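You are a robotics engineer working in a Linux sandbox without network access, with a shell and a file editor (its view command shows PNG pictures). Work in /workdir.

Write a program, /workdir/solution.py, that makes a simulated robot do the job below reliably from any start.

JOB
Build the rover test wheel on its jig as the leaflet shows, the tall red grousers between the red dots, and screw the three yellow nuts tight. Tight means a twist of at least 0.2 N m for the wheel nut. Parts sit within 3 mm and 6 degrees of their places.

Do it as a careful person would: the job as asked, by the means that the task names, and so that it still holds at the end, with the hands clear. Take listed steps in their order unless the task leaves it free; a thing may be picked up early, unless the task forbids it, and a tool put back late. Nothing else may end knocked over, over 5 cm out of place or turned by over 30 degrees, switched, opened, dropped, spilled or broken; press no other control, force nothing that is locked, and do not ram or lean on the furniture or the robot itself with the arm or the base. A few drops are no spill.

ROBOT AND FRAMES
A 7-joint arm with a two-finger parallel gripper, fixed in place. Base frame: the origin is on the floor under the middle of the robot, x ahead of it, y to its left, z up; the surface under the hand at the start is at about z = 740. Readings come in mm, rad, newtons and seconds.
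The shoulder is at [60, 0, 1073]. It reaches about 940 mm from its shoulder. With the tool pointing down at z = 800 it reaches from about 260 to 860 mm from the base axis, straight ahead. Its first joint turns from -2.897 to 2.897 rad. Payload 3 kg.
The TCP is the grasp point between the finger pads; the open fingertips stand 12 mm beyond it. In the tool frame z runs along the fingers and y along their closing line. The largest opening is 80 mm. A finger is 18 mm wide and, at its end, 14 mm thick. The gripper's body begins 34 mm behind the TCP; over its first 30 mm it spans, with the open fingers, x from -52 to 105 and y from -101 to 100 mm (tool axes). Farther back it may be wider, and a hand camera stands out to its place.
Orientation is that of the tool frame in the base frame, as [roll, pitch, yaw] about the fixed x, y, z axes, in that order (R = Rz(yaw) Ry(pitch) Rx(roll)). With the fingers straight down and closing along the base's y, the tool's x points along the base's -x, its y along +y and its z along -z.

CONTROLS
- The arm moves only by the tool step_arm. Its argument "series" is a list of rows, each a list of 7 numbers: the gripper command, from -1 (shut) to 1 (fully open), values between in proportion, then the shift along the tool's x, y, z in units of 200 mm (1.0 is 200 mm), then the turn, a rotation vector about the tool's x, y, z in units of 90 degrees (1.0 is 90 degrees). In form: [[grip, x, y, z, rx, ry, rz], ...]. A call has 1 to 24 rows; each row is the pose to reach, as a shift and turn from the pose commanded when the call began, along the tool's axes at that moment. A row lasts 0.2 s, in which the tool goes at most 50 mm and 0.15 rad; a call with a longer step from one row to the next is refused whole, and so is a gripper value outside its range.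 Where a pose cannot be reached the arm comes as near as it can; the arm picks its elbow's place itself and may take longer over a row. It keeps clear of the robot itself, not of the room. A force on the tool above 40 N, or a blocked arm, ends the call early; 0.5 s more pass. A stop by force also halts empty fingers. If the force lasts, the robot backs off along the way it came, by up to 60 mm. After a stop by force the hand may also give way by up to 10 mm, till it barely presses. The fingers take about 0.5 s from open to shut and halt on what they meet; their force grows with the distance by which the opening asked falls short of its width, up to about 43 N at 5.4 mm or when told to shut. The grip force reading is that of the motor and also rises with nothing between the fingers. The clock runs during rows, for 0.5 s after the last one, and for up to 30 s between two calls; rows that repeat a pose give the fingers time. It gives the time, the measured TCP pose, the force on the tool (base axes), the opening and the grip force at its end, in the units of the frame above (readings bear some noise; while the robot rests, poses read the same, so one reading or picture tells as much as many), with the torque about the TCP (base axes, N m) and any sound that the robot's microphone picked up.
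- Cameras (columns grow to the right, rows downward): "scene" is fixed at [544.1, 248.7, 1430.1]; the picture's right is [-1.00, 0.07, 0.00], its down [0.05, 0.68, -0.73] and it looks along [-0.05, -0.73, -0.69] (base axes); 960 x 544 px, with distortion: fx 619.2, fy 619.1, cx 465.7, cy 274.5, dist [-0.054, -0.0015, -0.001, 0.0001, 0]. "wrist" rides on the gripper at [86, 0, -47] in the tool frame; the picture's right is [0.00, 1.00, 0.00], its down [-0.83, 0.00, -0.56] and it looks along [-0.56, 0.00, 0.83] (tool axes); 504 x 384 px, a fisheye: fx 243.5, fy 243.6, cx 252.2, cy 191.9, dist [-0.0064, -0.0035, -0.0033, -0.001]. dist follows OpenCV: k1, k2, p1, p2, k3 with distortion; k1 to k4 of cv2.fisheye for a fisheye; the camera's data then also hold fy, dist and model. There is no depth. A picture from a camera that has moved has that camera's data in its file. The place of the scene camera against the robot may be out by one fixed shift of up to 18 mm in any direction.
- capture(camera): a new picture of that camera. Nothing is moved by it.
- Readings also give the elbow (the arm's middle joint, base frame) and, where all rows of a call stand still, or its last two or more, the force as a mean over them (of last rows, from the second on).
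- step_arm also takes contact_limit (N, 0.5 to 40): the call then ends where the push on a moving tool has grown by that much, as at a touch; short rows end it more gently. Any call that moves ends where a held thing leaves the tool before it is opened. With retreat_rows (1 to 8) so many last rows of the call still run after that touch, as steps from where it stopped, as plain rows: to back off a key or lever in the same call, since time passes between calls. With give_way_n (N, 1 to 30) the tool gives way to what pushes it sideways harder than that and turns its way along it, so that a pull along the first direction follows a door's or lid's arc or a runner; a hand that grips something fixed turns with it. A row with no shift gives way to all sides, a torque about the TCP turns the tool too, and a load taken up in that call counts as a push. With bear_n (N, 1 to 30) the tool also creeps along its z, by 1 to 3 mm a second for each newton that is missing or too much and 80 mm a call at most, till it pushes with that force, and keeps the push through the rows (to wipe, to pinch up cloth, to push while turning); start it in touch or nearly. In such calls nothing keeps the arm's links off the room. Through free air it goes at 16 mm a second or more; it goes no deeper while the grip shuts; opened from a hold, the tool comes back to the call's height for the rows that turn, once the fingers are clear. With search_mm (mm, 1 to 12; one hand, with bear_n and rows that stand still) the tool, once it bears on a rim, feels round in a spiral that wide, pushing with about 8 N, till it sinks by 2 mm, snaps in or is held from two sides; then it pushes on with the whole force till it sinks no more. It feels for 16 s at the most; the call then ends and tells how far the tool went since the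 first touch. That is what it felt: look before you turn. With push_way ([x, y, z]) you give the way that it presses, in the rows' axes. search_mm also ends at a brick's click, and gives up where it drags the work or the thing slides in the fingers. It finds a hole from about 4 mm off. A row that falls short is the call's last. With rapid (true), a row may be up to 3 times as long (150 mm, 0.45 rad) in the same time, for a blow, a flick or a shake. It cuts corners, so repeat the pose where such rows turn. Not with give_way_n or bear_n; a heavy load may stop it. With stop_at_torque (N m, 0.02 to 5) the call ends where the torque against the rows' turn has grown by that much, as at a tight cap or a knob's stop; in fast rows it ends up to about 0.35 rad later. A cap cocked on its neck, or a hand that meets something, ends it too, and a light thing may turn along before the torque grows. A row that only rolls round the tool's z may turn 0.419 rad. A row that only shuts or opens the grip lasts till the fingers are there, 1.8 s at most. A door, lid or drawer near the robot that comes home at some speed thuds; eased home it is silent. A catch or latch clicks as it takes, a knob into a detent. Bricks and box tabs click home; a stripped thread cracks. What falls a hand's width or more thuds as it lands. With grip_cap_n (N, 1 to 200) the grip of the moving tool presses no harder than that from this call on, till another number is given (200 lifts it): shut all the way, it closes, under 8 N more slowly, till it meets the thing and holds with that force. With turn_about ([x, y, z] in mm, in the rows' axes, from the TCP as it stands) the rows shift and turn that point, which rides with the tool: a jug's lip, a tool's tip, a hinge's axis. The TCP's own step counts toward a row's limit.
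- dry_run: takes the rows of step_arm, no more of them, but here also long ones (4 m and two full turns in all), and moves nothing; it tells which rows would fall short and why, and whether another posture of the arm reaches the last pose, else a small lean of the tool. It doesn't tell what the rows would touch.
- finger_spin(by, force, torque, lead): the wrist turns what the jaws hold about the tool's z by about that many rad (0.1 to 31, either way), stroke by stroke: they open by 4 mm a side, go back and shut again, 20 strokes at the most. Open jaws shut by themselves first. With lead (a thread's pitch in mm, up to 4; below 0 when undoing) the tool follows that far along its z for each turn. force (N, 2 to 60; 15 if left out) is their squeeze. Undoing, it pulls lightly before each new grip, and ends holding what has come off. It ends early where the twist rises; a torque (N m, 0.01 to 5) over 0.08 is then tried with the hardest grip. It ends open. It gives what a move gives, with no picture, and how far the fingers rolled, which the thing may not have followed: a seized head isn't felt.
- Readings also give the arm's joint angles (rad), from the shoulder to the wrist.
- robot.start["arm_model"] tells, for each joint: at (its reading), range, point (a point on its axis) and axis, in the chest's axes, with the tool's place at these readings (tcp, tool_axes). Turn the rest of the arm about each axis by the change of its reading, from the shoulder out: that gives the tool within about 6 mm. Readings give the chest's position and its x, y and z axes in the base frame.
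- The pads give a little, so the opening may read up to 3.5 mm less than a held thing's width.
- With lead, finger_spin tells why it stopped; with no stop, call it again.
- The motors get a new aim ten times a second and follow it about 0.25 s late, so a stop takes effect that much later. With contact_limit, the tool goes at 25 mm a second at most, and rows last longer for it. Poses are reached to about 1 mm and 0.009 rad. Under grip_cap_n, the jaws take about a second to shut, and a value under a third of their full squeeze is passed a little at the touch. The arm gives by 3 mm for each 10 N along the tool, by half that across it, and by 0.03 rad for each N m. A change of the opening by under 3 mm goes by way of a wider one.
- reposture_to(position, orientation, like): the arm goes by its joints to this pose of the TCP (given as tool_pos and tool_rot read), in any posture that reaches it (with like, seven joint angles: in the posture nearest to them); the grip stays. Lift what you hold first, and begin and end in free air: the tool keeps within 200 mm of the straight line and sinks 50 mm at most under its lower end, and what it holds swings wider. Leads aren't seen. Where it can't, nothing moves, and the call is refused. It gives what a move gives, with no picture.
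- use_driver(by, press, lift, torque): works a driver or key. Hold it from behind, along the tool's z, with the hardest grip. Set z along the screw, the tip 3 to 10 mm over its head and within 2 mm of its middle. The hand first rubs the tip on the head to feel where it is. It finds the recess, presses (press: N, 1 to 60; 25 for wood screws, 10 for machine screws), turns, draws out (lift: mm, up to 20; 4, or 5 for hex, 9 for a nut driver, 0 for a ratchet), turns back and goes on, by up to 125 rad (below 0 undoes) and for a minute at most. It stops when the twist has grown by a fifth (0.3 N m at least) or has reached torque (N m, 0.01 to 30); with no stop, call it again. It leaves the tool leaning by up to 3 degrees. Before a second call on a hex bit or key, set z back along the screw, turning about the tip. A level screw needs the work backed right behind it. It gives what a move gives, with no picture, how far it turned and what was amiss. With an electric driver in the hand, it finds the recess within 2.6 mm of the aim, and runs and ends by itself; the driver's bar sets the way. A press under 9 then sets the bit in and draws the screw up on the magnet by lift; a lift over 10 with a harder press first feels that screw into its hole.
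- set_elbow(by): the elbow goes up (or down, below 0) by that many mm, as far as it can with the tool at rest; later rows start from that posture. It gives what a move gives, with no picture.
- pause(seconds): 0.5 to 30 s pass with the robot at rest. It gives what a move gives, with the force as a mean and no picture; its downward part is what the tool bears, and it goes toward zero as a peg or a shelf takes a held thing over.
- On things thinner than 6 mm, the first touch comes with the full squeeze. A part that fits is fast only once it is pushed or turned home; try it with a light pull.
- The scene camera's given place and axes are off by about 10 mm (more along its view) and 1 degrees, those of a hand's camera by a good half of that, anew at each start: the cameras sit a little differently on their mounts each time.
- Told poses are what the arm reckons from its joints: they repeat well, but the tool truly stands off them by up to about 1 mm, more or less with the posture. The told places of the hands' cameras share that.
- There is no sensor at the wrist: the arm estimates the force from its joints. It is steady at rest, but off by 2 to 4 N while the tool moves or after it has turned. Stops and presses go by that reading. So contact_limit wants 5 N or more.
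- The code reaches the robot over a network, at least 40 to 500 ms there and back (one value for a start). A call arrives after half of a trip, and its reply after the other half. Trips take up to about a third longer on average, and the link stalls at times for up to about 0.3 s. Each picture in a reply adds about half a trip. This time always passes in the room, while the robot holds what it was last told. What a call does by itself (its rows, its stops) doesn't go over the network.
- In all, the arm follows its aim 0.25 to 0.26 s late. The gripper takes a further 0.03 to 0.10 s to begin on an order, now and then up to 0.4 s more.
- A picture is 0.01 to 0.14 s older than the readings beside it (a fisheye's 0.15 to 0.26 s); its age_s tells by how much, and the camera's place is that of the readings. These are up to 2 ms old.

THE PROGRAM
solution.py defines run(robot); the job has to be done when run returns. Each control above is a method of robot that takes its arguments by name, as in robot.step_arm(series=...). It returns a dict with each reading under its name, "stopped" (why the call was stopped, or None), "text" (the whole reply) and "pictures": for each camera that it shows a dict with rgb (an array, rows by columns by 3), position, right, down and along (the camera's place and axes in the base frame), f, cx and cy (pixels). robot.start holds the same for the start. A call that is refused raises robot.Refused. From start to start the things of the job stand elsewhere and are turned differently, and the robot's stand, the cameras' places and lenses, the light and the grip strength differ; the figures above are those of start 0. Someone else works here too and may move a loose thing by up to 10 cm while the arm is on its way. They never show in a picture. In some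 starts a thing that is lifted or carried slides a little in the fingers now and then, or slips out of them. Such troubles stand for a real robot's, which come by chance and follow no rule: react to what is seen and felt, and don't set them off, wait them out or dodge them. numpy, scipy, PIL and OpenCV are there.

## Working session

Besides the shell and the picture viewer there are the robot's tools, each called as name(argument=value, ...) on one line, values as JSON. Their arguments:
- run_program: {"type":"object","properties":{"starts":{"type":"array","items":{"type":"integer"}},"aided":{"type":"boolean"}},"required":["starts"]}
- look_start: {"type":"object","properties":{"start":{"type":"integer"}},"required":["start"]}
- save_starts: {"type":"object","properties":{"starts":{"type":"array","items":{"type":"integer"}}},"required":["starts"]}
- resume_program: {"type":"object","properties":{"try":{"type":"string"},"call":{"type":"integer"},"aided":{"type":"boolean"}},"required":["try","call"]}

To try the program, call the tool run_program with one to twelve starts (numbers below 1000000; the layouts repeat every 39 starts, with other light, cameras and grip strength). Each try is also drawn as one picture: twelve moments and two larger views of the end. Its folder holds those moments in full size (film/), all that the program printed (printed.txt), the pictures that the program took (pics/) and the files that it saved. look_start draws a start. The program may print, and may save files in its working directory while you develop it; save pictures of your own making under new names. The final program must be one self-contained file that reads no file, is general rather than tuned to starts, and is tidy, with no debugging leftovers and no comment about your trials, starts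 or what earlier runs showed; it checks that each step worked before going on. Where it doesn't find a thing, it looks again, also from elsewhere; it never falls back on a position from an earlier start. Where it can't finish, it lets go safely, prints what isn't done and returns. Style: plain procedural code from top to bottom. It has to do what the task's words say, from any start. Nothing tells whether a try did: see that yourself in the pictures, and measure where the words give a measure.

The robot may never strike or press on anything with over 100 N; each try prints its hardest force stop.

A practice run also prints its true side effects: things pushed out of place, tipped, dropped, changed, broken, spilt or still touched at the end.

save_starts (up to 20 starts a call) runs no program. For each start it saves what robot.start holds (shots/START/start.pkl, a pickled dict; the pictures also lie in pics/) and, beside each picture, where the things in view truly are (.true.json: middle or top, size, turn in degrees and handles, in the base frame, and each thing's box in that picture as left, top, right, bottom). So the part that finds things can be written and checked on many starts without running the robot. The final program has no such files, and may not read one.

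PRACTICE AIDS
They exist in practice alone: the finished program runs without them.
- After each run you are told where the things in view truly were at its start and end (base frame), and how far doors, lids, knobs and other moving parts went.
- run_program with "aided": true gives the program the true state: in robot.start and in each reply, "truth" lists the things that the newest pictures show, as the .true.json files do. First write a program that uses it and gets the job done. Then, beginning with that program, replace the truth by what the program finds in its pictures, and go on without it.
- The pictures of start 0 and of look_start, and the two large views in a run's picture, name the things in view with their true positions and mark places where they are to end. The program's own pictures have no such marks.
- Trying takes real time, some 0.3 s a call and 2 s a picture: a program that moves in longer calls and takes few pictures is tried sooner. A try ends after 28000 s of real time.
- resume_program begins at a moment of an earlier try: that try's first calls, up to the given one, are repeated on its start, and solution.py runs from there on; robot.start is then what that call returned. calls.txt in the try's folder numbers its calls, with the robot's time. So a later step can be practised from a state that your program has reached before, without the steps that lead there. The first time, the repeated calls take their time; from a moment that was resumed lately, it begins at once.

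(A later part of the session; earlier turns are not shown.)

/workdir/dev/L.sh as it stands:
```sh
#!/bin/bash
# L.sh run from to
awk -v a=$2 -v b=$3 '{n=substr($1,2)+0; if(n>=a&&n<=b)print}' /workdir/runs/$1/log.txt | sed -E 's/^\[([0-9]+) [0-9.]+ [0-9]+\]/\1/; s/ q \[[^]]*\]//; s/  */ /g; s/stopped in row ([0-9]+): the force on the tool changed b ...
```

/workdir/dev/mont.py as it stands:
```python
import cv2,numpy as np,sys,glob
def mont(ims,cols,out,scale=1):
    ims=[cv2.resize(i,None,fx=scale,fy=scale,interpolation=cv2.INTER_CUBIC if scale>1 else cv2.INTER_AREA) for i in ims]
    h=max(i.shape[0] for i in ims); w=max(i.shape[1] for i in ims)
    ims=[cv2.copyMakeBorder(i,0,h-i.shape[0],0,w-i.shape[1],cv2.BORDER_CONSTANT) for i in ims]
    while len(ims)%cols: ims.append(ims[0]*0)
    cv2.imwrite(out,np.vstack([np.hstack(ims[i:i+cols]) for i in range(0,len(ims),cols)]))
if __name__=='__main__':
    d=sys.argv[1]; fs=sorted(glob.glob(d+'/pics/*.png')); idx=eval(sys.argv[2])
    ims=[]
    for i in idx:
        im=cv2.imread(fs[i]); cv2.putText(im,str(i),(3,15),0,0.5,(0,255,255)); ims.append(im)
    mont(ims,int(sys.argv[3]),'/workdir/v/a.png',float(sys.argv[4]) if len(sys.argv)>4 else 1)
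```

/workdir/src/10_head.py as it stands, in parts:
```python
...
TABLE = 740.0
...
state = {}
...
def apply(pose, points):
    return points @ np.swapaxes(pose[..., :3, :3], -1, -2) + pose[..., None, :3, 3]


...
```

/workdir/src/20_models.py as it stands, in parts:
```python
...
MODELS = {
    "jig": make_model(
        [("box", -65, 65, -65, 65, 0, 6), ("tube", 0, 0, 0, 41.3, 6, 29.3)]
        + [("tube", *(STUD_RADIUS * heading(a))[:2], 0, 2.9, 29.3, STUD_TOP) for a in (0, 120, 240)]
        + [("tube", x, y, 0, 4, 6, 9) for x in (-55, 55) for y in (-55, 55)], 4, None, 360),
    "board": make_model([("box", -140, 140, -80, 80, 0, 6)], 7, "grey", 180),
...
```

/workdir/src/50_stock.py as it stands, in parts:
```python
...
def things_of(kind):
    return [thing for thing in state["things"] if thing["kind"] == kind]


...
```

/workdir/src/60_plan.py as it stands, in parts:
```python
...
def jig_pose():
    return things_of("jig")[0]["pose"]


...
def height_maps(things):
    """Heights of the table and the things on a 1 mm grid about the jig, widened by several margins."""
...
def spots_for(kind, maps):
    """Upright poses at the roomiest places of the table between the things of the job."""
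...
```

```bash
cd /workdir; python3 dev/S.py 019
```

```text
## 019_start1 [326 592.2 752 
   238 keeper TROUBLE keeper
   277 nut hold 0.66 [-1.75 0.14 -0.21 -0.05 1.58 0. ] slid 0.68 [-2.52 0.14 0.2 -0.13 1.9 0.01]
   279 nut . [532.1, 485.2, 868.9] F [-1.7, 0.8, -0.1] op 24.6 36.1 TOUCH r4 
   280 nut . [532.2, 484.3, 863.8] F [-1.9, 0.5, 0.3] op 24.5 35.9 stopped in row 2: it sank and bears again, or is held from two sides{'the tool went since the first touch': [0.0, 
   299 nut . [480.1, 469.3, 868.2] F [0.8, -1.0, -0.1] op 24.8 35.9 TOUCH r4 
   300 nut . [479.4, 469.5, 863.6] F [0.3, -1.1, -0.3] op 24.8 35.4 stopped in row 2: it sank and bears again, or is held from two sides{'the tool went since the first touch': [0.0,
   317 nut hold 0.43 [-0.93 0.16 -0.26 -0.11 -0.03 -0. ] slid 0.67 [-2.59 0.13 0.06 -0.08 1.68 -0.01]
## 019_start8 [836 1567.3 1604 Not done: tall grouser | Not done: low grouser
   89 tall hold 0.49 [-0.74 -0.13 -0.3 0.05 -1.06 0.12] slid 0.76 [ 2.24 0.02 7.13 -0.07 -16.48 -0.1 ]
   90 tall . [535.6, 628.5, 888.9] F [-0.5, 1.0, -0.4] op 2.3 21.5 {'out of reach, approached as far as the arm can': 'row 3 (row 3: the arm is stretched; short by 4.0 mm and 0.017 
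   93 tall . [534.1, 627.8, 888.2] F [0.4, 1.0, -1.3] op 2.3 22.0 {'out of reach, approached as far as the arm can': 'row 3 (row 3: the arm is stretched; short by 4.0 mm and 0.087 r
   96 tall . [533.8, 626.5, 888.3] F [0.1, 1.2, -0.4] op 2.3 21.8 {'out of reach, approached as far as the arm can': 'row 3 (row 3: the arm is stretched; short by 3.0 mm and 0.087 r
   99 tall . [532.6, 626.0, 887.6] F [0.9, 2.4, -2.2] op 2.3 21.8 {'out of reach, approached as far as the arm can': 'row 3 (row 3: the arm is stretched; short by 3.0 mm and 0.087 r
   102 tall . [532.6, 626.0, 887.9] F [1.0, 2.2, -1.7] op 16.4 0.0 {'heard': 'thud'}
   103 tall TROUBLE tall
   172 tall . [673.9, 524.1, 882.0] F [2.6, 1.0, 0.8] op 2.5 22.0 {'out of reach, approached as far as the arm can': 'row 12 (row 12: the arm is stretched; short by 19.0 mm and 0.0 r
   175 tall . [668.4, 530.7, 881.8] F [1.6, 1.1, 0.5] op 2.5 21.8 {'out of reach, approached as far as the arm can': 'row 3 (row 3: the arm is stretched; short by 11.0 mm and 0.0 rad
   178 tall . [662.0, 537.5, 881.6] F [0.2, 0.4, 1.8] op 2.5 21.8 {'out of reach, approached as far as the arm can': 'row 3 (row 3: the arm is stretched; short by 10.0 mm and 0.0 rad
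   181 tall . [657.2, 542.5, 881.6] F [1.2, -0.5, 2.2] op 2.5 21.7 {'out of reach, approached as far as the arm can': 'row 3 (row 3: the arm is stretched; short by 28.0 mm and 0.0 ra
   184 tall . [649.8, 550.9, 882.1] F [1.8, 0.3, 0.9] op 2.5 21.4 {'out of reach, approached as far as the arm can': 'row 3 (row 3: the arm is stretched; short by 22.0 mm and 0.0 rad
   187 tall . [649.7, 551.0, 881.8] F [1.6, 0.7, 1.1] op 16.6 0.1 {'heard': 'thud'}
   188 tall TROUBLE tall
   285 tall TROUBLE tall
   305 tall TROUBLE tall
   353 low . [666.1, 532.2, 880.8] F [-0.1, -1.4, -0.7] op 2.5 22.3 {'out of reach, approached as far as the arm can': 'row 9 (row 9: the arm is stretched; short by 21.0 mm and 0.05
   356 low . [664.8, 534.5, 881.6] F [-0.5, -0.7, -2.2] op 2.5 22.6 {'out of reach, approached as far as the arm can': 'row 3 (row 3: the arm is stretched; short by 23.0 mm and 0.05
   359 low . [662.9, 536.4, 881.4] F [-0.6, -0.8, -3.0] op 2.5 21.7 {'out of reach, approached as far as the arm can': 'row 3 (row 3: the arm is stretched; short by 23.0 mm and 0.05
   362 low . [661.0, 538.6, 881.2] F [-0.3, -0.4, -1.3] op 2.5 22.4 {'out of reach, approached as far as the arm can': 'row 3 (row 3: the arm is stretched; short by 22.0 mm and 0.05
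   365 low . [659.7, 540.7, 881.4] F [-0.2, -0.4, -1.7] op 2.5 22.1 {'out of reach, approached as far as the arm can': 'row 3 (row 3: the arm is stretched; short by 22.0 mm and 0.05
   368 low . [659.6, 540.8, 881.3] F [-0.4, -0.1, -1.3] op 16.6 0.1 {'heard': 'thud'}
   369 low TROUBLE low
   388 low . [649.0, 574.6, 881.5] F [-0.6, -0.1, -0.8] op 2.5 21.6 {'out of reach, approached as far as the arm can': 'row 6 (row 6: the arm is stretched; short by 13.0 mm and 0.03
   391 low . [647.1, 576.5, 881.0] F [-0.4, -0.9, -1.5] op 2.5 21.6 {'out of reach, approached as far as the arm can': 'row 3 (row 3: the arm is stretched; short by 21.0 mm and 0.05
   394 low . [645.2, 578.2, 882.1] F [-0.9, -0.8, -2.9] op 2.5 22.3 {'out of reach, approached as far as the arm can': 'row 3 (row 3: the arm is stretched; short by 20.0 mm and 0.05
   397 low . [641.2, 582.2, 881.0] F [-0.6, 1.2, -2.0] op 2.5 22.5 {'out of reach, approached as far as the arm can': 'row 3 (row 3: the arm is stretched; short by 17.0 mm and 0.052
   400 low . [638.4, 586.1, 882.5] F [-1.1, 0.4, -1.9] op 2.5 22.1 {'out of reach, approached as far as the arm can': 'row 3 (row 3: the arm is stretched; short by 17.0 mm and 0.052
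   403 low . [638.3, 586.1, 882.3] F [-0.9, 0.6, -1.6] op 16.6 0.1 {'heard': 'thud'}
   404 low TROUBLE low
   463 low . [690.9, 503.2, 881.5] F [-0.1, -2.0, 0.4] op 2.3 22.2 {'out of reach, approached as far as the arm can': 'row 6 (row 6: the arm is stretched; short by 18.0 mm and 0.035
   465 low hold 0.56 [-1.25 -0.09 -0.42 0.11 -1.61 -0.06] slid 0.77 [ 1.58 -0.06 6.03 -0. -15.43 -0.22]
   466 low . [690.0, 505.4, 881.7] F [0.7, -1.9, -1.2] op 2.3 22.6 {'out of reach, approached as far as the arm can': 'row 3 (row 3: the arm is stretched; short by 26.0 mm and 0.052
   468 low hold 0.57 [ 0.03 0.02 0.06 -0.01 -0.33 0.02] slid 0.78 [ 2.48 0.03 7. -0.09 -13.74 -0.08]
   469 low . [688.8, 506.9, 881.8] F [-1.0, -1.5, -0.4] op 2.3 22.3 {'out of reach, approached as far as the arm can': 'row 3 (row 3: the arm is stretched; short by 26.0 mm and 0.05
   471 low hold 0.58 [ 0.07 0.01 0.07 -0.02 -0.31 0. ] slid 0.77 [ 2.61 0.01 6.72 -0.09 -13.43 -0.07]
   472 low . [688.0, 508.2, 881.5] F [-0.2, 0.0, -1.0] op 2.3 22.0 {'out of reach, approached as far as the arm can': 'row 3 (row 3: the arm is stretched; short by 26.0 mm and 0.052
   474 low hold 0.58 [ 0.12 -0.02 0.06 -0.06 -0.34 -0.02] slid 0.77 [ 2.58 -0.01 6.63 -0.07 -13.12 -0.04]
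   475 low . [686.1, 511.2, 881.6] F [-0.4, -0.4, -1.0] op 2.3 21.4 {'out of reach, approached as far as the arm can': 'row 3 (row 3: the arm is stretched; short by 25.0 mm and 0.05
   477 low hold 0.56 [ 0.11 -0. 0.07 -0.02 -0.33 0. ] slid 0.77 [ 2.39 0.02 6.62 0.01 -12.74 -0.02]
   479 low TROUBLE low
   698 low confirm low [631.15 326.31 767.56] yaw 51.8 tilt 0.1 q 0.19 [ 3.75 5.43 0.01 -3.68]
   699 low TROUBLE low
   824 nut hold 0.12 [ 0.08 -0.09 -0.02 0.09 0.09 0. ] slid 0.60 [-2.6 -0.21 7.52 -0.46 3.18 0.02]
## 019_start13 [598 1014.4 1187 Not done: low grouser
   51 rim TROUBLE rim
   184 low . [700.5, 491.2, 881.1] F [0.6, -0.1, -2.6] op 2.5 25.2 {'out of reach, approached as far as the arm can': 'row 8 (row 8: the arm is stretched; short by 10.0 mm and 0.017
   187 low . [699.6, 493.0, 881.2] F [1.7, -0.7, -1.0] op 2.5 25.5 {'out of reach, approached as far as the arm can': 'row 3 (row 3: the arm is stretched; short by 24.0 mm and 0.052
   190 low . [697.8, 495.0, 881.5] F [2.1, 0.3, -1.4] op 2.5 24.8 {'out of reach, approached as far as the arm can': 'row 3 (row 3: the arm is stretched; short by 23.0 mm and 0.052 
   193 low . [696.1, 497.3, 880.8] F [-0.5, 0.7, -1.1] op 2.5 24.9 {'out of reach, approached as far as the arm can': 'row 3 (row 3: the arm is stretched; short by 23.0 mm and 0.052
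   196 low . [695.7, 498.5, 880.6] F [1.5, -0.4, -1.9] op 2.5 25.0 {'out of reach, approached as far as the arm can': 'row 3 (row 3: the arm is stretched; short by 23.0 mm and 0.052
   200 low TROUBLE low
   219 low TROUBLE low
   445 low . [729.3, 450.4, 879.8] F [-2.1, -1.3, 1.4] op 2.5 25.2 {'out of reach, approached as far as the arm can': 'row 10 (row 10: the arm is stretched; short by 31.0 mm and 0.0
   448 low . [728.3, 451.7, 880.6] F [-1.4, -1.9, 0.4] op 2.5 25.0 {'out of reach, approached as far as the arm can': 'row 3 (row 3: the arm is stretched; short by 29.0 mm and 0.052
   451 low . [727.6, 453.4, 880.9] F [-0.5, -1.8, -0.9] op 2.5 24.9 {'out of reach, approached as far as the arm can': 'row 3 (row 3: the arm is stretched; short by 28.0 mm and 0.05
   454 low . [726.7, 455.0, 880.9] F [-2.3, -2.1, 0.1] op 2.5 25.4 {'out of reach, approached as far as the arm can': 'row 3 (row 3: the arm is stretched; short by 27.0 mm and 0.052
   457 low . [725.3, 456.7, 880.5] F [-1.0, -2.4, -1.4] op 2.5 25.5 {'out of reach, approached as far as the arm can': 'row 3 (row 3: the arm is stretched; short by 27.0 mm and 0.05
   461 low TROUBLE low
   551 nut hold 0.43 [-1.39 -0.08 0.02 0.07 1.2 -0. ] slid 0.58 [-3.67 0.04 1.55 0.11 2.29 0. ]
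   569 nut hold 0.52 [-1.01 0.1 0.14 -0.03 1.59 0. ] slid 0.66 [-3.05 0.13 1.82 -0.08 2.59 0. ]
   588 nut hold 0.42 [-0.34 -0.02 0.25 0.09 -0.58 0. ] slid 0.69 [-3.61 0.11 1.55 0.22 2.27 0. ]
## 019_start15 [783 1332.9 1424 Not done: tall grouser | Not done: low grouser
   16  jig [545.95 496.7 791.22] yaw 45.2 tilt 0.0 q 0.75
   54 rim . [532.6, 546.9, 868.0] F [-0.4, -0.2, -3.7] op 16.9 35.1 TOUCH r6 
   54 rim BLOCKED
   74 tall . [761.2, 486.4, 880.4] F [0.3, -0.5, -0.9] op 2.5 34.4 {'out of reach, approached as far as the arm can': 'row 6 (row 6: the arm is stretched; short by 4.0 mm and 0.017 
   77 tall . [759.8, 488.4, 881.2] F [0.5, -0.5, -0.9] op 2.5 34.6 {'out of reach, approached as far as the arm can': 'row 3 (row 3: the arm is stretched; short by 31.0 mm and 0.105
   79 tall hold 0.51 [ 0.45 0.02 0.37 -0.08 -0.09 0.01] slid 0.64 [-0.73 -0.01 -1.94 -0.21 -1.38 -0.07]
   80 tall . [758.2, 490.2, 880.2] F [0.8, -0.6, -0.2] op 2.5 34.7 {'out of reach, approached as far as the arm can': 'row 3 (row 3: the arm is stretched; short by 33.0 mm and 0.105
   83 tall . [757.6, 491.3, 880.8] F [0.6, 0.9, -0.9] op 2.5 35.0 {'out of reach, approached as far as the arm can': 'row 3 (row 3: the arm is stretched; short by 33.0 mm and 0.105 
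   85 tall hold 0.62 [ 0.28 -0.02 0.27 -0.07 -0.02 -0.02] slid 0.78 [-1.01 -0.01 -2.36 -0.15 0.23 -0.12]
   86 tall . [756.2, 493.1, 882.4] F [1.3, 0.9, -0.9] op 2.5 34.9 {'out of reach, approached as far as the arm can': 'row 3 (row 3: the arm is stretched; short by 33.0 mm and 0.105 
   88 tall hold 0.61 [ 0.1 -0. 0.2 -0.05 -0.08 -0. ] slid 0.77 [-1.49 -0.01 -2.53 -0.1 1. -0.07]
   89 tall . [756.1, 493.0, 881.9] F [1.0, 1.1, -0.5] op 16.6 0.1 {'heard': 'thud'}
   90 tall TROUBLE tall
   353 low . [754.3, 410.7, 880.1] F [0.4, -1.2, -0.7] op 2.5 35.0 {'out of reach, approached as far as the arm can': 'row 6 (row 6: the arm is stretched; short by 19.0 mm and 0.035
   356 low . [752.9, 414.4, 879.7] F [0.3, -0.7, -0.9] op 2.5 35.5 {'out of reach, approached as far as the arm can': 'row 3 (row 3: the arm is stretched; short by 24.0 mm and 0.052
   359 low . [751.7, 416.1, 879.7] F [0.7, -0.7, 0.0] op 2.5 35.0 {'out of reach, approached as far as the arm can': 'row 3 (row 3: the arm is stretched; short by 27.0 mm and 0.07 r
   362 low . [751.4, 417.2, 879.9] F [1.1, -0.7, 0.1] op 2.5 34.7 {'out of reach, approached as far as the arm can': 'row 3 (row 3: the arm is stretched; short by 27.0 mm and 0.07 r
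   365 low . [749.9, 418.2, 880.1] F [2.0, -1.0, 0.0] op 2.5 34.8 {'out of reach, approached as far as the arm can': 'row 3 (row 3: the arm is stretched; short by 27.0 mm and 0.07 r
   368 low . [749.8, 418.4, 880.2] F [2.4, -1.0, 0.1] op 16.6 0.1 {'heard': 'thud'}
   369 low TROUBLE low
   526 low . [769.5, 385.6, 880.0] F [1.6, -0.5, -1.0] op 2.5 34.8 {'out of reach, approached as far as the arm can': 'row 8 (row 8: the arm is stretched; short by 22.0 mm and 0.035
   529 low . [768.6, 387.7, 880.2] F [1.6, -1.1, -1.3] op 2.5 35.4 {'out of reach, approached as far as the arm can': 'row 3 (row 3: the arm is stretched; short by 28.0 mm and 0.052
   532 low . [768.6, 388.3, 880.0] F [1.8, -1.3, -0.8] op 2.5 34.7 {'out of reach, approached as far as the arm can': 'row 3 (row 3: the arm is stretched; short by 29.0 mm and 0.052
   535 low . [768.5, 389.3, 879.8] F [2.4, -1.4, -0.9] op 2.5 35.3 {'out of reach, approached as far as the arm can': 'row 3 (row 3: the arm is stretched; short by 29.0 mm and 0.052
   538 low . [767.4, 391.6, 880.7] F [2.2, -1.1, -1.1] op 2.5 34.8 {'out of reach, approached as far as the arm can': 'row 3 (row 3: the arm is stretched; short by 28.0 mm and 0.052
   542 low TROUBLE low
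   561 low . [768.2, 420.9, 879.9] F [1.4, -0.7, -2.1] op 2.2 34.5 {'out of reach, approached as far as the arm can': 'row 6 (row 6: the arm is stretched; short by 29.0 mm and 0.052
   564 low . [767.1, 422.7, 881.7] F [1.4, 0.6, -3.5] op 2.2 35.2 {'out of reach, approached as far as the arm can': 'row 3 (row 3: the arm is stretched; short by 28.0 mm and 0.052 
   567 low . [765.6, 424.3, 881.2] F [1.9, -0.4, -2.9] op 2.2 35.3 {'out of reach, approached as far as the arm can': 'row 3 (row 3: the arm is stretched; short by 27.0 mm and 0.052
   570 low . [764.8, 426.3, 881.3] F [1.5, -0.8, -2.8] op 2.2 34.9 {'out of reach, approached as far as the arm can': 'row 3 (row 3: the arm is stretched; short by 27.0 mm and 0.052
   573 low . [763.4, 428.6, 881.1] F [1.1, -1.0, -3.1] op 2.2 34.7 {'out of reach, approached as far as the arm can': 'row 3 (row 3: the arm is stretched; short by 27.0 mm and 0.052
   576 low . [763.4, 428.5, 881.2] F [1.1, -0.9, -2.9] op 16.2 0.1 {'heard': 'thud'}
   577 low TROUBLE low
   636 low . [759.4, 461.4, 881.0] F [0.7, -0.6, -1.2] op 2.2 35.0 {'out of reach, approached as far as the arm can': 'row 6 (row 6: the arm is stretched; short by 19.0 mm and 0.035
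   639 low . [756.9, 465.3, 880.8] F [1.2, -0.9, -0.1] op 2.2 35.7 {'out of reach, approached as far as the arm can': 'row 3 (row 3: the arm is stretched; short by 22.0 mm and 0.052
   642 low . [755.3, 467.5, 880.2] F [0.9, -1.1, -0.2] op 2.2 35.4 {'out of reach, approached as far as the arm can': 'row 3 (row 3: the arm is stretched; short by 22.0 mm and 0.052
   645 low . [753.8, 469.2, 880.8] F [1.4, -0.6, -1.1] op 2.2 35.1 {'out of reach, approached as far as the arm can': 'row 3 (row 3: the arm is stretched; short by 22.0 mm and 0.052
   648 low . [751.5, 473.7, 880.7] F [1.6, -0.8, -0.6] op 2.2 34.7 {'out of reach, approached as far as the arm can': 'row 3 (row 3: the arm is stretched; short by 20.0 mm and 0.052
   651 low . [751.7, 473.6, 880.8] F [1.5, -0.5, -0.6] op 16.2 0.1 {'heard': 'thud'}
   652 low TROUBLE low
   661 low TROUBLE low
   665 keeper confirm keeper [427.79 777.3 747.17] yaw 57.0 tilt 0.0 q 0.83 [ 2.19 -0.13 -0.49 -0.14]
   692 nut hold 0.49 [-0.84 0.06 0.11 0.09 0.48 0. ] slid 0.68 [-3.62 -0.06 2.16 0.05 2.07 -0.01]
   694 nut . [568.8, 519.1, 863.4] F [0.9, -0.3, 0.9] op 24.8 34.7 TOUCH r4 
   708 nut . [553.2, 441.9, 885.0] F [0.0, -0.9, -0.7] op 0.0 27.4 stopped in row 14: the held thing left the tool{'heard': 'thud'}
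   712 nut TROUBLE nut
   733 nut hold 0.50 [-1.39 0.05 0.06 0.07 0.36 0. ] slid 0.64 [-3.73 -0.06 1.66 0.09 1.54 -0. ]
   735 nut . [516.4, 503.6, 862.3] F [-0.5, -1.1, 1.1] op 24.8 34.7 TOUCH r4 
   749 nut . [618.9, 339.0, 882.5] F [1.2, -0.5, 0.7] op 0.0 27.4 stopped in row 16: the held thing left the tool{'heard': 'thud'}
   753 nut TROUBLE nut
   776 nut . [553.2, 466.2, 862.5] F [-0.1, 0.8, 2.0] op 24.5 35.0 TOUCH r4 
## 019_start18 [335 530.4 713 
   16  jig [439.99 531.05 791.02] yaw 45.0 tilt 0.0 q 0.75
   34 flange hold 0.13 [ 0.08 0. 0.09 -0.06 -0.32 -0.02] slid 0.60 [-0.26 -0.05 5.63 0.05 -0.36 -1.66]
   44 rim confirm rim [122.52 466.15 763.28] yaw 55.3 tilt 0.1 q 0.81 [ -0.41 2.2 -1.48 -40.48]
   48 rim . [100.0, 513.2, 802.5] F [-0.9, 1.7, 1.5] op 29.4 0.2 TOUCH r4 
   49 rim TROUBLE rim
   76 rim . [427.8, 581.8, 869.1] F [-0.3, -0.4, -1.1] op 17.2 22.3 TOUCH r6 
   76 rim BLOCKED
   160 low . [405.5, 581.8, 840.8] F [0.0, 3.5, 1.4] op 26.0 22.1 TOUCH r8 
   261 keeper confirm keeper [393.25 818.13 747.25] yaw -5.1 tilt 0.1 q 0.84 [-0.68 4.03 -0.42 0.13]
   290 nut hold 0.51 [-1.05 0.06 0.01 -0. 0.38 -0. ] slid 0.70 [-4.09 -0.01 2.31 -0.02 2.15 -0. ]
   292 nut . [409.3, 540.5, 863.3] F [-0.3, 0.5, 0.4] op 24.7 22.2 TOUCH r4 
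   308 nut hold 0.52 [-1.14 -0.01 0.76 0.03 0.77 0.01] slid 0.69 [-2.84 -0.13 2. -0.17 1.57 0.01]
   326 nut hold 0.53 [-1.29 0.04 0.23 -0.03 -0.09 0. ] slid 0.70 [-4.57 -0.08 2.73 -0.11 1.75 0.01]
## 019_start24 [591 1209.3 1225 Not done: tall grouser | Not done: low grouser
   51 rim hold 0.18 [0.37 0.47 0.12 0.51 1.21 0.72] slid 0.72 [ 1.06 0.21 5.77 -0.74 -0.39 -0.1 ]
   76 tall seated? tall home 0.64 [-0.26 -0.58 -1.37 0.62 0.61 -1.77] high 0.74 [-0.69 0.83 -2.08 0.55 1.61 -1.2 ] -> 2.6 mm 2.1 deg
   76 tall TROUBLE tall
   89 tall confirm tall [ 620.13 -105.23 768.45] yaw -122.6 tilt 0.0 q 0.04 [ 7.46 0.06 -0. -0.93]
   90 tall TROUBLE tall
   134 tall confirm tall [ 666.48 -111.15 768.43] yaw -49.0 tilt 0.0 q 0.33 [-2.09 -0.02 -0.01 6.13]
   141 tall TROUBLE tall
   184 tall confirm tall [ 667.15 -112.11 768.45] yaw -49.4 tilt 0.0 q 0.34 [-0.8 0.38 -0.01 5.17]
   191 tall TROUBLE tall
   234 tall confirm tall [ 669.35 -108.2 768.5 ] yaw -35.3 tilt 0.0 q 0.16 [-2.37 0.01 -0.01 13.49]
   235 tall TROUBLE tall
   278 tall confirm tall [ 673.5 -110.08 768.5 ] yaw -31.4 tilt 0.0 q 0.15 [ 2.5 0.81 -0. 14.72]
   279 tall TROUBLE tall
   288 low confirm low [702.19 -47.72 767.93] yaw 5.8 tilt 0.0 q 0.45 [-0.31 -3.55 0.57 6.23]
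   293 low hold 0.37 [ 0.02 -0.04 -0.7 0.51 -1.36 0.09] slid 0.43 [ 2.62 -0.06 -0.92 0.42 -5.61 0.49]
   295 low . [784.4, 102.2, 871.4] F [0.3, 0.5, 0.3] op 25.8 42.0 TOUCH r3 
   296 low . [786.9, 100.4, 840.5] F [0.6, 0.6, 0.5] op 25.6 42.5 stopped in row 2: it sank and bears again, or is held from two sides{'the tool went since the first touch': [2.2, -
   367 low . [629.7, 44.7, 882.7] F [-1.3, 0.2, -2.5] op 0.0 32.4 stopped in row 21: the held thing left the tool{'heard': 'thud'}
   371 low TROUBLE low
   381 low TROUBLE low
   451 low . [597.4, -58.3, 881.0] F [-0.6, -1.0, -1.1] op 0.0 32.0 stopped in row 12: the held thing left the tool{'heard': 'thud'}
   455 low TROUBLE low
   546 nut hold 0.59 [-1.87 -0.02 0.01 -0.06 1.48 0. ] slid 0.65 [-2.96 -0.06 0.72 0.01 2.08 0. ]
   548 nut . [718.9, 92.1, 862.8] F [-0.4, -0.5, 0.8] op 24.1 42.2 TOUCH r4 
   564 nut hold 0.56 [-1.6 -0.03 0.28 -0.08 1.6 0. ] slid 0.63 [-2.68 -0.07 0.93 0.03 1.88 0. ]
   584 nut . [719.4, 36.4, 862.9] F [-0.1, 0.6, 0.9] op 24.1 42.1 TOUCH r4 
## 019_start34 [707 1428.7 1702 Not done: tall grouser | Not done: low grouser | Not done: wheel nut
   61 tall confirm tall [245.16 780.4 767.25] yaw 95.8 tilt 0.0 q 0.60 [ 1.46 2.81 -0.11 -2.14]
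   95 tall seated? tall home 0.47 [-0.01 0.49 -0.61 -0.14 -0.1 0.09] high 0.51 [-0.29 3.68 -0.62 5.41 0.28 0.17] -> 1.8 mm 5.4 deg
   95 tall TROUBLE tall
   170 tall . [23.0, 652.9, 866.2] F [-0.9, -0.3, 1.0] op 2.5 24.2 TOUCH r3 
   171 tall BLOCKED
   177 tall . [24.4, 650.3, 866.1] F [-1.0, 0.5, 2.2] op 2.5 24.0 TOUCH r4 
   178 tall BLOCKED
   184 tall . [23.8, 651.9, 865.6] F [-1.6, -0.1, 2.2] op 2.5 24.1 TOUCH r4 
   185 tall BLOCKED
   191 tall . [23.9, 651.1, 865.5] F [1.1, 1.0, 1.4] op 2.5 24.4 TOUCH r3 
   192 tall BLOCKED
   198 tall . [23.6, 650.5, 865.4] F [1.0, 0.8, 1.4] op 2.7 24.1 TOUCH r3 
   199 tall BLOCKED
   201 tall . [22.8, 647.2, 870.0] F [-0.6, 0.7, 0.8] op 15.5 0.0 {'heard': 'thud'}
   202 tall TROUBLE tall
   334 low confirm low [259.58 641.1 767.42] yaw 94.6 tilt 0.0 q 0.57 [ 1.49 -2.06 -0.03 8.79]
   378 low . [264.9, 813.2, 882.6] F [0.7, -0.7, 0.6] op 2.5 23.6 {'out of reach, approached as far as the arm can': 'row 6 (row 6: the arm is stretched; short by 6.0 mm and 0.0 rad
   381 low . [259.6, 815.1, 882.3] F [-0.2, 0.9, 0.1] op 2.5 24.0 {'out of reach, approached as far as the arm can': 'row 3 (row 3: the arm is stretched; short by 18.0 mm and 0.035 
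   384 low . [249.0, 817.3, 881.8] F [0.3, 1.2, 1.2] op 2.5 23.8 {'out of reach, approached as far as the arm can': 'row 3 (row 3: the arm is stretched; short by 12.0 mm and 0.017 r
   387 low . [241.1, 819.1, 881.8] F [1.0, 0.0, 1.7] op 2.5 23.8 {'out of reach, approached as far as the arm can': 'row 3 (row 3: the arm is stretched; short by 14.0 mm and 0.017 r
   390 low . [231.1, 821.0, 881.8] F [-0.2, 0.1, 1.9] op 2.5 24.0 {'out of reach, approached as far as the arm can': 'row 3 (row 3: the arm is stretched; short by 11.0 mm and 0.017 
   394 low TROUBLE low
   431 low . [318.7, 824.2, 879.9] F [-0.2, 0.0, -1.0] op 2.7 24.0 {'out of reach, approached as far as the arm can': 'row 6 (row 6: the arm is stretched; short by 17.0 mm and 0.035
   434 low . [317.7, 824.6, 879.6] F [-2.2, -0.4, -1.4] op 2.7 24.3 {'out of reach, approached as far as the arm can': 'row 3 (row 3: the arm is stretched; short by 26.0 mm and 0.05
   437 low . [314.2, 825.5, 879.9] F [-1.5, -0.4, -2.2] op 2.7 23.8 {'out of reach, approached as far as the arm can': 'row 3 (row 3: the arm is stretched; short by 25.0 mm and 0.05
   440 low . [310.7, 826.0, 880.1] F [-0.8, -0.6, -2.4] op 2.7 23.9 {'out of reach, approached as far as the arm can': 'row 3 (row 3: the arm is stretched; short by 25.0 mm and 0.05
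   443 low . [309.0, 826.4, 879.8] F [-0.8, -0.1, -1.1] op 2.7 23.4 {'out of reach, approached as far as the arm can': 'row 3 (row 3: the arm is stretched; short by 25.0 mm and 0.05
   447 low TROUBLE low
   475 low seated? low home 0.36 [ 0.23 0.69 0.61 0.03 -0.16 1.11] high 0.37 [-1.09 0.68 5.59 0.6 3.47 0.61] -> 1.0 mm 1.1 deg
   479 low confirm low [363.34 653.18 768.38] yaw -101.7 tilt 0.0 q 0.39 [ 3.13 -0.41 -0.02 -3.8 ]
   482 low confirm low [362.85 649.77 768.33] yaw -101.3 tilt 0.0 q 0.46 [ 3.43 0.13 -0.05 0.35]
   486 low TROUBLE low
   506 low . [321.4, 763.8, 880.7] F [-1.3, 0.1, -0.8] op 2.5 24.8 {'out of reach, approached as far as the arm can': 'row 8 (row 8: the arm is stretched; short by 19.0 mm and 0.035
   509 low . [320.1, 764.3, 881.6] F [0.6, -0.6, -1.9] op 2.5 23.7 {'out of reach, approached as far as the arm can': 'row 3 (row 3: the arm is stretched; short by 28.0 mm and 0.052
   512 low . [317.8, 765.6, 881.1] F [-1.3, -1.0, -0.6] op 2.5 23.9 {'out of reach, approached as far as the arm can': 'row 3 (row 3: the arm is stretched; short by 28.0 mm and 0.05
   515 low . [314.8, 767.2, 881.3] F [-0.3, -0.3, -1.4] op 2.5 23.6 {'out of reach, approached as far as the arm can': 'row 3 (row 3: the arm is stretched; short by 27.0 mm and 0.05
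   518 low . [314.7, 767.2, 881.1] F [-0.4, 0.3, 0.2] op 2.5 24.1 {'out of reach, approached as far as the arm can': 'row 3 (row 3: the arm is stretched; short by 28.0 mm and 0.052 
   522 low TROUBLE low
   552 nut hold 0.35 [-0.49 0.05 -0.1 -0.17 -0.28 0. ] slid 0.68 [-4.57 0.32 1.35 -0.06 2.24 0.02]
   554 nut . [56.5, 675.2, 868.2] F [-1.0, 1.6, 0.9] op 24.8 23.9 TOUCH r4 
   555 nut . [57.2, 673.4, 862.9] F [0.0, 0.3, 1.1] op 24.4 24.1 stopped in row 2: it sank and bears again, or is held from two sides{'the tool went since the first touch': [0.5, -1
   566 nut confirm nut [331.34 582.83 758.47] yaw -0.0 tilt 0.0 q 0.25 [-0.16 -0.18 -0.1 0. ]
   567 nut TROUBLE nut
   639 nut hold 0.45 [-1.64 0.18 -0.04 -0.05 1.09 0. ] slid 0.61 [-3.71 0.35 1.41 -0.1 1.9 0.01]
   641 nut . [84.8, 718.8, 863.5] F [-0.3, 0.9, -0.8] op 24.9 24.2 TOUCH r4 
## 019_start36 [798 1463.9 1548 Not done: low grouser
   31 flange . [552.3, -657.5, 884.5] F [1.4, -0.6, -0.8] op 0.0 23.0 stopped in row 8: the held thing left the tool
   35 flange TROUBLE flange
   145 low . [403.3, -648.9, 881.5] F [2.0, -1.2, 0.2] op 0.0 20.4 stopped in row 16: the held thing left the tool{'heard': 'thud'}
   149 low TROUBLE low
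   217 low . [419.7, -638.9, 879.8] F [2.0, 0.2, 0.2] op 0.0 22.5 stopped in row 19: the held thing left the tool{'heard': 'thud'}
   221 low TROUBLE low
   434 low TROUBLE low
   496 low TROUBLE low
   556 low TROUBLE low
   616 low TROUBLE low
   676 low TROUBLE low
   686 keeper TROUBLE keeper
   707 keeper hold 0.20 [ 0.87 -0.07 -0.22 0.28 -1.62 -0.16] slid 0.74 [ 0.01 -0.11 6.08 -0.08 -0.16 -1.51]
   730 nut . [483.7, -603.5, 862.5] F [1.9, -0.3, -0.7] op 24.4 28.7 TOUCH r4 
   765 nut . [185.9, -647.0, 884.9] F [1.5, -1.4, 0.5] op 0.0 23.3 stopped in row 12: the held thing left the tool{'heard': 'thud'}
   769 nut TROUBLE nut
   791 nut . [430.2, -589.4, 863.0] F [-1.0, 0.3, 0.0] op 24.8 29.4 TOUCH r4 
```

```bash
cd /workdir; dev/L.sh 019_start1 233 238 150; echo; dev/L.sh 019_start13 47 51 150; echo; dev/L.sh 019_start15 51 62 150; echo; dev/L.sh 019_start18 73 76 150;  dev/L.sh 019_start18 158 165 150; echo; dev/L.sh 019_start36 683 686 150; grep -h -A3 "at grip" runs/019*/log.txt | grep -o "op [0-9.]* [2-4][0-9]\." | cut -d' ' -f2 | sort -n | uniq -c | awk '{printf "%s:%s ",$2,$1}'; echo; dev/L.sh 019_start8 90 90 500
```

```text
233 . [380.0 562.1 787.3] F [0.8 0.1 1.0] op 38.4 0.1 
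234 TRUE keeper disc [410.0 605.0 748.0] yaw -108.0 tilt 0 in tool [-15.6 49.9 39.4]
234 confirm keeper [379.77 562.42 748.66] yaw 102.0 tilt 0.1 q 0.41 [ 0.01 -0.01 0.01 -0.06]
235 . [379.9 562.6 759.4] F [-0.6 -0.4 -1.6] op 38.4 0.1 
235 at grip [-0.07 0.2 0.21 -0.1 0.05 -0.43]
236 . [379.9 562.6 759.4] F [-0.3 -0.9 -1.6] op 0.0 25.9 
237 . [379.9 562.6 759.4] F [-0.7 -1.2 -1.2] op 37.9 0.1 
238 . [379.8 562.0 809.3] F [-0.3 0.1 -2.0] op 37.9 0.1 
238 TROUBLE keeper

47 TRUE slotted rim [337.0 506.0 765.0] yaw 139.0 tilt 0 in tool [ 21.3 -127. 49. ]
47 confirm rim [333.92 427.59 764.42] yaw -15.9 tilt 0.2 q 0.46 [-0.09 -0. -0.09 -0.01]
48 . [346.2 377.5 785.7] F [1.3 2.1 2.0] op 29.4 0.1 
48 at grip [-0.37 -0.13 -0.31 0.17 0.35 -0.16]
49 . [346.2 377.5 785.7] F [1.4 1.6 2.0] op 0.0 17.9 
50 . [346.2 377.5 785.7] F [1.5 1.8 2.1] op 30.1 0.0 
51 . [345.5 377.1 835.1] F [1.1 1.6 -2.6] op 30.1 0.0 
51 TROUBLE rim

51 TRUE slotted rim [545.0 497.0 884.0] yaw -45.0 tilt 0 in tool [ 0.7 -51.3 19.1]
51 hold 0.73 [ 0.29 0.17 -0.22 -0.12 -0.25 -0.14] slid 0.73 [ 0.3 0.18 -0.23 -0.12 -0.25 -0.15]
52 . [532.7 546.1 893.4] F [0.6 0.9 -1.4] op 16.9 35.5 
52 over [-0.07 -0.37 0.09 -0.31 -0.02 -0.44] rise 0.0
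53 . [532.8 546.8 881.6] F [0.2 -1.2 -1.8] op 16.9 35.7 
54 . [532.6 546.9 868.0] F [-0.4 -0.2 -3.7] op 16.9 35.1 TOUCH r6 
54 in [ 0.07 0.46 45.51]
54 BLOCKED
55 . [533.0 547.1 896.4] F [-0.3 0.4 -5.4] op 16.9 35.0 
56 . [532.9 546.8 904.1] F [-0.4 0.2 -4.7] op 16.9 34.8 
57 . [532.9 546.9 904.1] F [-0.4 0.1 -4.8] op 16.9 35.4 
58 hold 0.72 [ 0.06 0.02 -0.17 0.08 -0.28 -0.09] slid 0.72 [ 0.06 0.02 -0.18 0.08 -0.29 -0.09]
59 . [532.2 546.0 893.4] F [0.8 0.4 -0.9] op 16.9 34.7 
59 over [ 0.49 -0.32 -0.08 -0.23 0.16 -0.42] rise 0.0
60 . [532.6 546.5 881.5] F [1.1 -0.3 -2.7] op 16.9 35.2 
61 . [532.7 546.4 822.5] F [-1.8 0.7 -1.9] op 16.9 34.7 
61 in [ 0.11 -0.04 0.18]
62 . [532.7 546.5 822.7] F [-2.3 0.8 -0.1] op 29.9 0.0 

73 TRUE slotted rim [439.0 532.0 884.0] yaw -44.0 tilt 0 in tool [ 0.6 -50.8 19.2]
73 hold 0.70 [ 0.08 0.16 -0.42 -0.27 0.03 -0.63] slid 0.71 [ 0.1 0.17 -0.44 -0.28 0.02 -0.65]
74 . [427.1 580.6 892.9] F [1.1 0.9 -1.3] op 16.9 21.7 
74 over [ 0.19 -0.34 0.26 0.21 0.11 0.04] rise 0.0
75 . [427.8 581.2 881.3] F [-0.3 -0.8 -3.3] op 16.9 22.0 
76 . [427.8 581.8 869.1] F [-0.3 -0.4 -1.1] op 17.2 22.3 TOUCH r6 
76 in [ 0.6 0.82 46.94]
76 BLOCKED
158 . [405.3 581.9 873.2] F [0.5 0.4 -0.3] op 26.0 22.1 
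158 over [ 0.46 -1.03 -0.66 0.4 0.02 0.07] rise 0.0
159 . [405.4 581.1 860.6] F [1.0 3.0 1.4] op 26.0 22.2 
160 . [405.5 581.8 840.8] F [0.0 3.5 1.4] op 26.0 22.1 TOUCH r8 
160 in [-0.01 1.01 17.27]
161 . [405.8 580.6 839.6] F [-0.6 0.0 -0.5] op 38.0 0.1 
162 . [405.7 580.0 890.2] F [-1.1 0.9 -0.5] op 38.0 0.1 
163 . [405.7 580.0 890.1] F [-1.3 0.7 -0.3] op 38.0 0.1 
164 TRUE low grouser [404.0 582.0 805.0] yaw 125.0 tilt 0 in tool [-1. -1.9 85.1]
164 seated? low home 0.65 [-0.73 1.01 0.25 -0.16 0.4 0.09] high 0.69 [ 1.24 -0.19 1.88 1.6 -0.44 -0.14] -> 1.3 mm 0.4 deg
164 ===== low [504.37 376.09 767.63] yaw 63.3 tilt 0.0 q 0.00
164 plan low [504.37 376.09 767.63] yaw 63.3 tilt 0.0 q 0.00 cost 1.3 [ 3. 0. -25. 510.]
165 . [508.7 383.5 890.0] F [-2.4 1.6 -0.1] op 16.1 0.1 

683 . [641.3 -465.9 758.8] F [-1.6 -2.2 -0.6] op 37.8 0.1 
683 at grip [ 0.19 -0.32 -0.41 0.15 0.05 -0.22]
684 . [641.3 -465.9 758.8] F [-1.1 -2.1 -0.3] op 0.0 22.5 
685 . [640.6 -465.5 759.3] F [-0.4 -1.6 -0.5] op 38.0 0.2 
686 . [640.6 -465.3 808.5] F [0.3 -2.3 -0.2] op 38.0 0.0 
686 TROUBLE keeper
0.0:20 2.2:27 2.3:9 2.4:17 2.5:98 2.6:21 2.7:9 9.9:1 16.7:3 16.8:3 16.9:14 17.1:3 17.2:1 24.1:6 24.3:6 24.4:8 24.5:11 24.6:6 24.7:6 24.8:20 24.9:9 25.0:12 25.1:12 25.6:12 25.8:3 25.9:3 26.0:6 27.2:6 27.3:5 27.4:10 27.5:3 27.6:1 36.7:3 36.9:6 
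90 . [535.6 628.5 888.9] F [-0.5 1.0 -0.4] op 2.3 21.5 {'out of reach approached as far as the arm can': 'row 3 (row 3: the arm is stretched; short by 4.0 mm and 0.017 rad)'}
```

```bash
cd /workdir/dev; cat > tt.py <<'E'
from lib import *
L=pickle.load(open('layouts.pkl','rb'))
for n in (1,7,12,25,30):
    state.update(things=L[n]); 
    feet = np.vstack([apply(thing["pose"], MODELS[thing["kind"]]["hull"]) for thing in state["things"]])
    state["ground"] = cv2.convexHull(feet[feet[:, 2] < TABLE + 10, :2].astype(np.float32))
    print(n,jig_pose()[:2,3],[(k,things_of(k)[0]['pose'][:2,3]) for k in ('rim','keeper','flange','board')],[p[:2,3] for p in spots_for('nut',height_maps(L[n]))])
E
python3 tt.py
```

```text
1 [510.03 464.85] [('rim', array([271., 321.])), ('keeper', array([380., 562.])), ('flange', array([610., 564.])), ('board', array([675.38, 348.2 ]))] [array([420.03, 314.85]), array([420.03, 284.85]), array([450.03, 254.85])]
7 [638.68 219.58] [('rim', array([479., 347.])), ('keeper', array([743., 426.])), ('flange', array([750., 268.])), ('board', array([597.87,  21.01]))] [array([608.68, 369.58]), array([608.68, 399.58]), array([488.68, 219.58])]
12 [588.01 389.44] [('rim', array([335., 362.])), ('keeper', array([472., 639.])), ('flange', array([601., 568.])), ('board', array([734.53, 240.91]))] [array([468.01, 239.44]), array([468.01, 269.44]), array([498.01, 239.44])]
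25 [438.51 536.84] [('rim', array([209., 603.])), ('keeper', array([310., 754.])), ('flange', array([515., 643.])), ('board', array([547.27, 332.69]))] [array([288.51, 416.84]), array([318.51, 386.84]), array([318.51, 416.84])]
30 [641.93  59.04] [('rim', array([504., 264.])), ('keeper', array([689., 274.])), ('flange', array([745.,   8.])), ('board', array([ 576.87, -154.46]))] [array([491.93, 119.04]), array([521.93, 149.04]), array([521.93,  89.04])]
```

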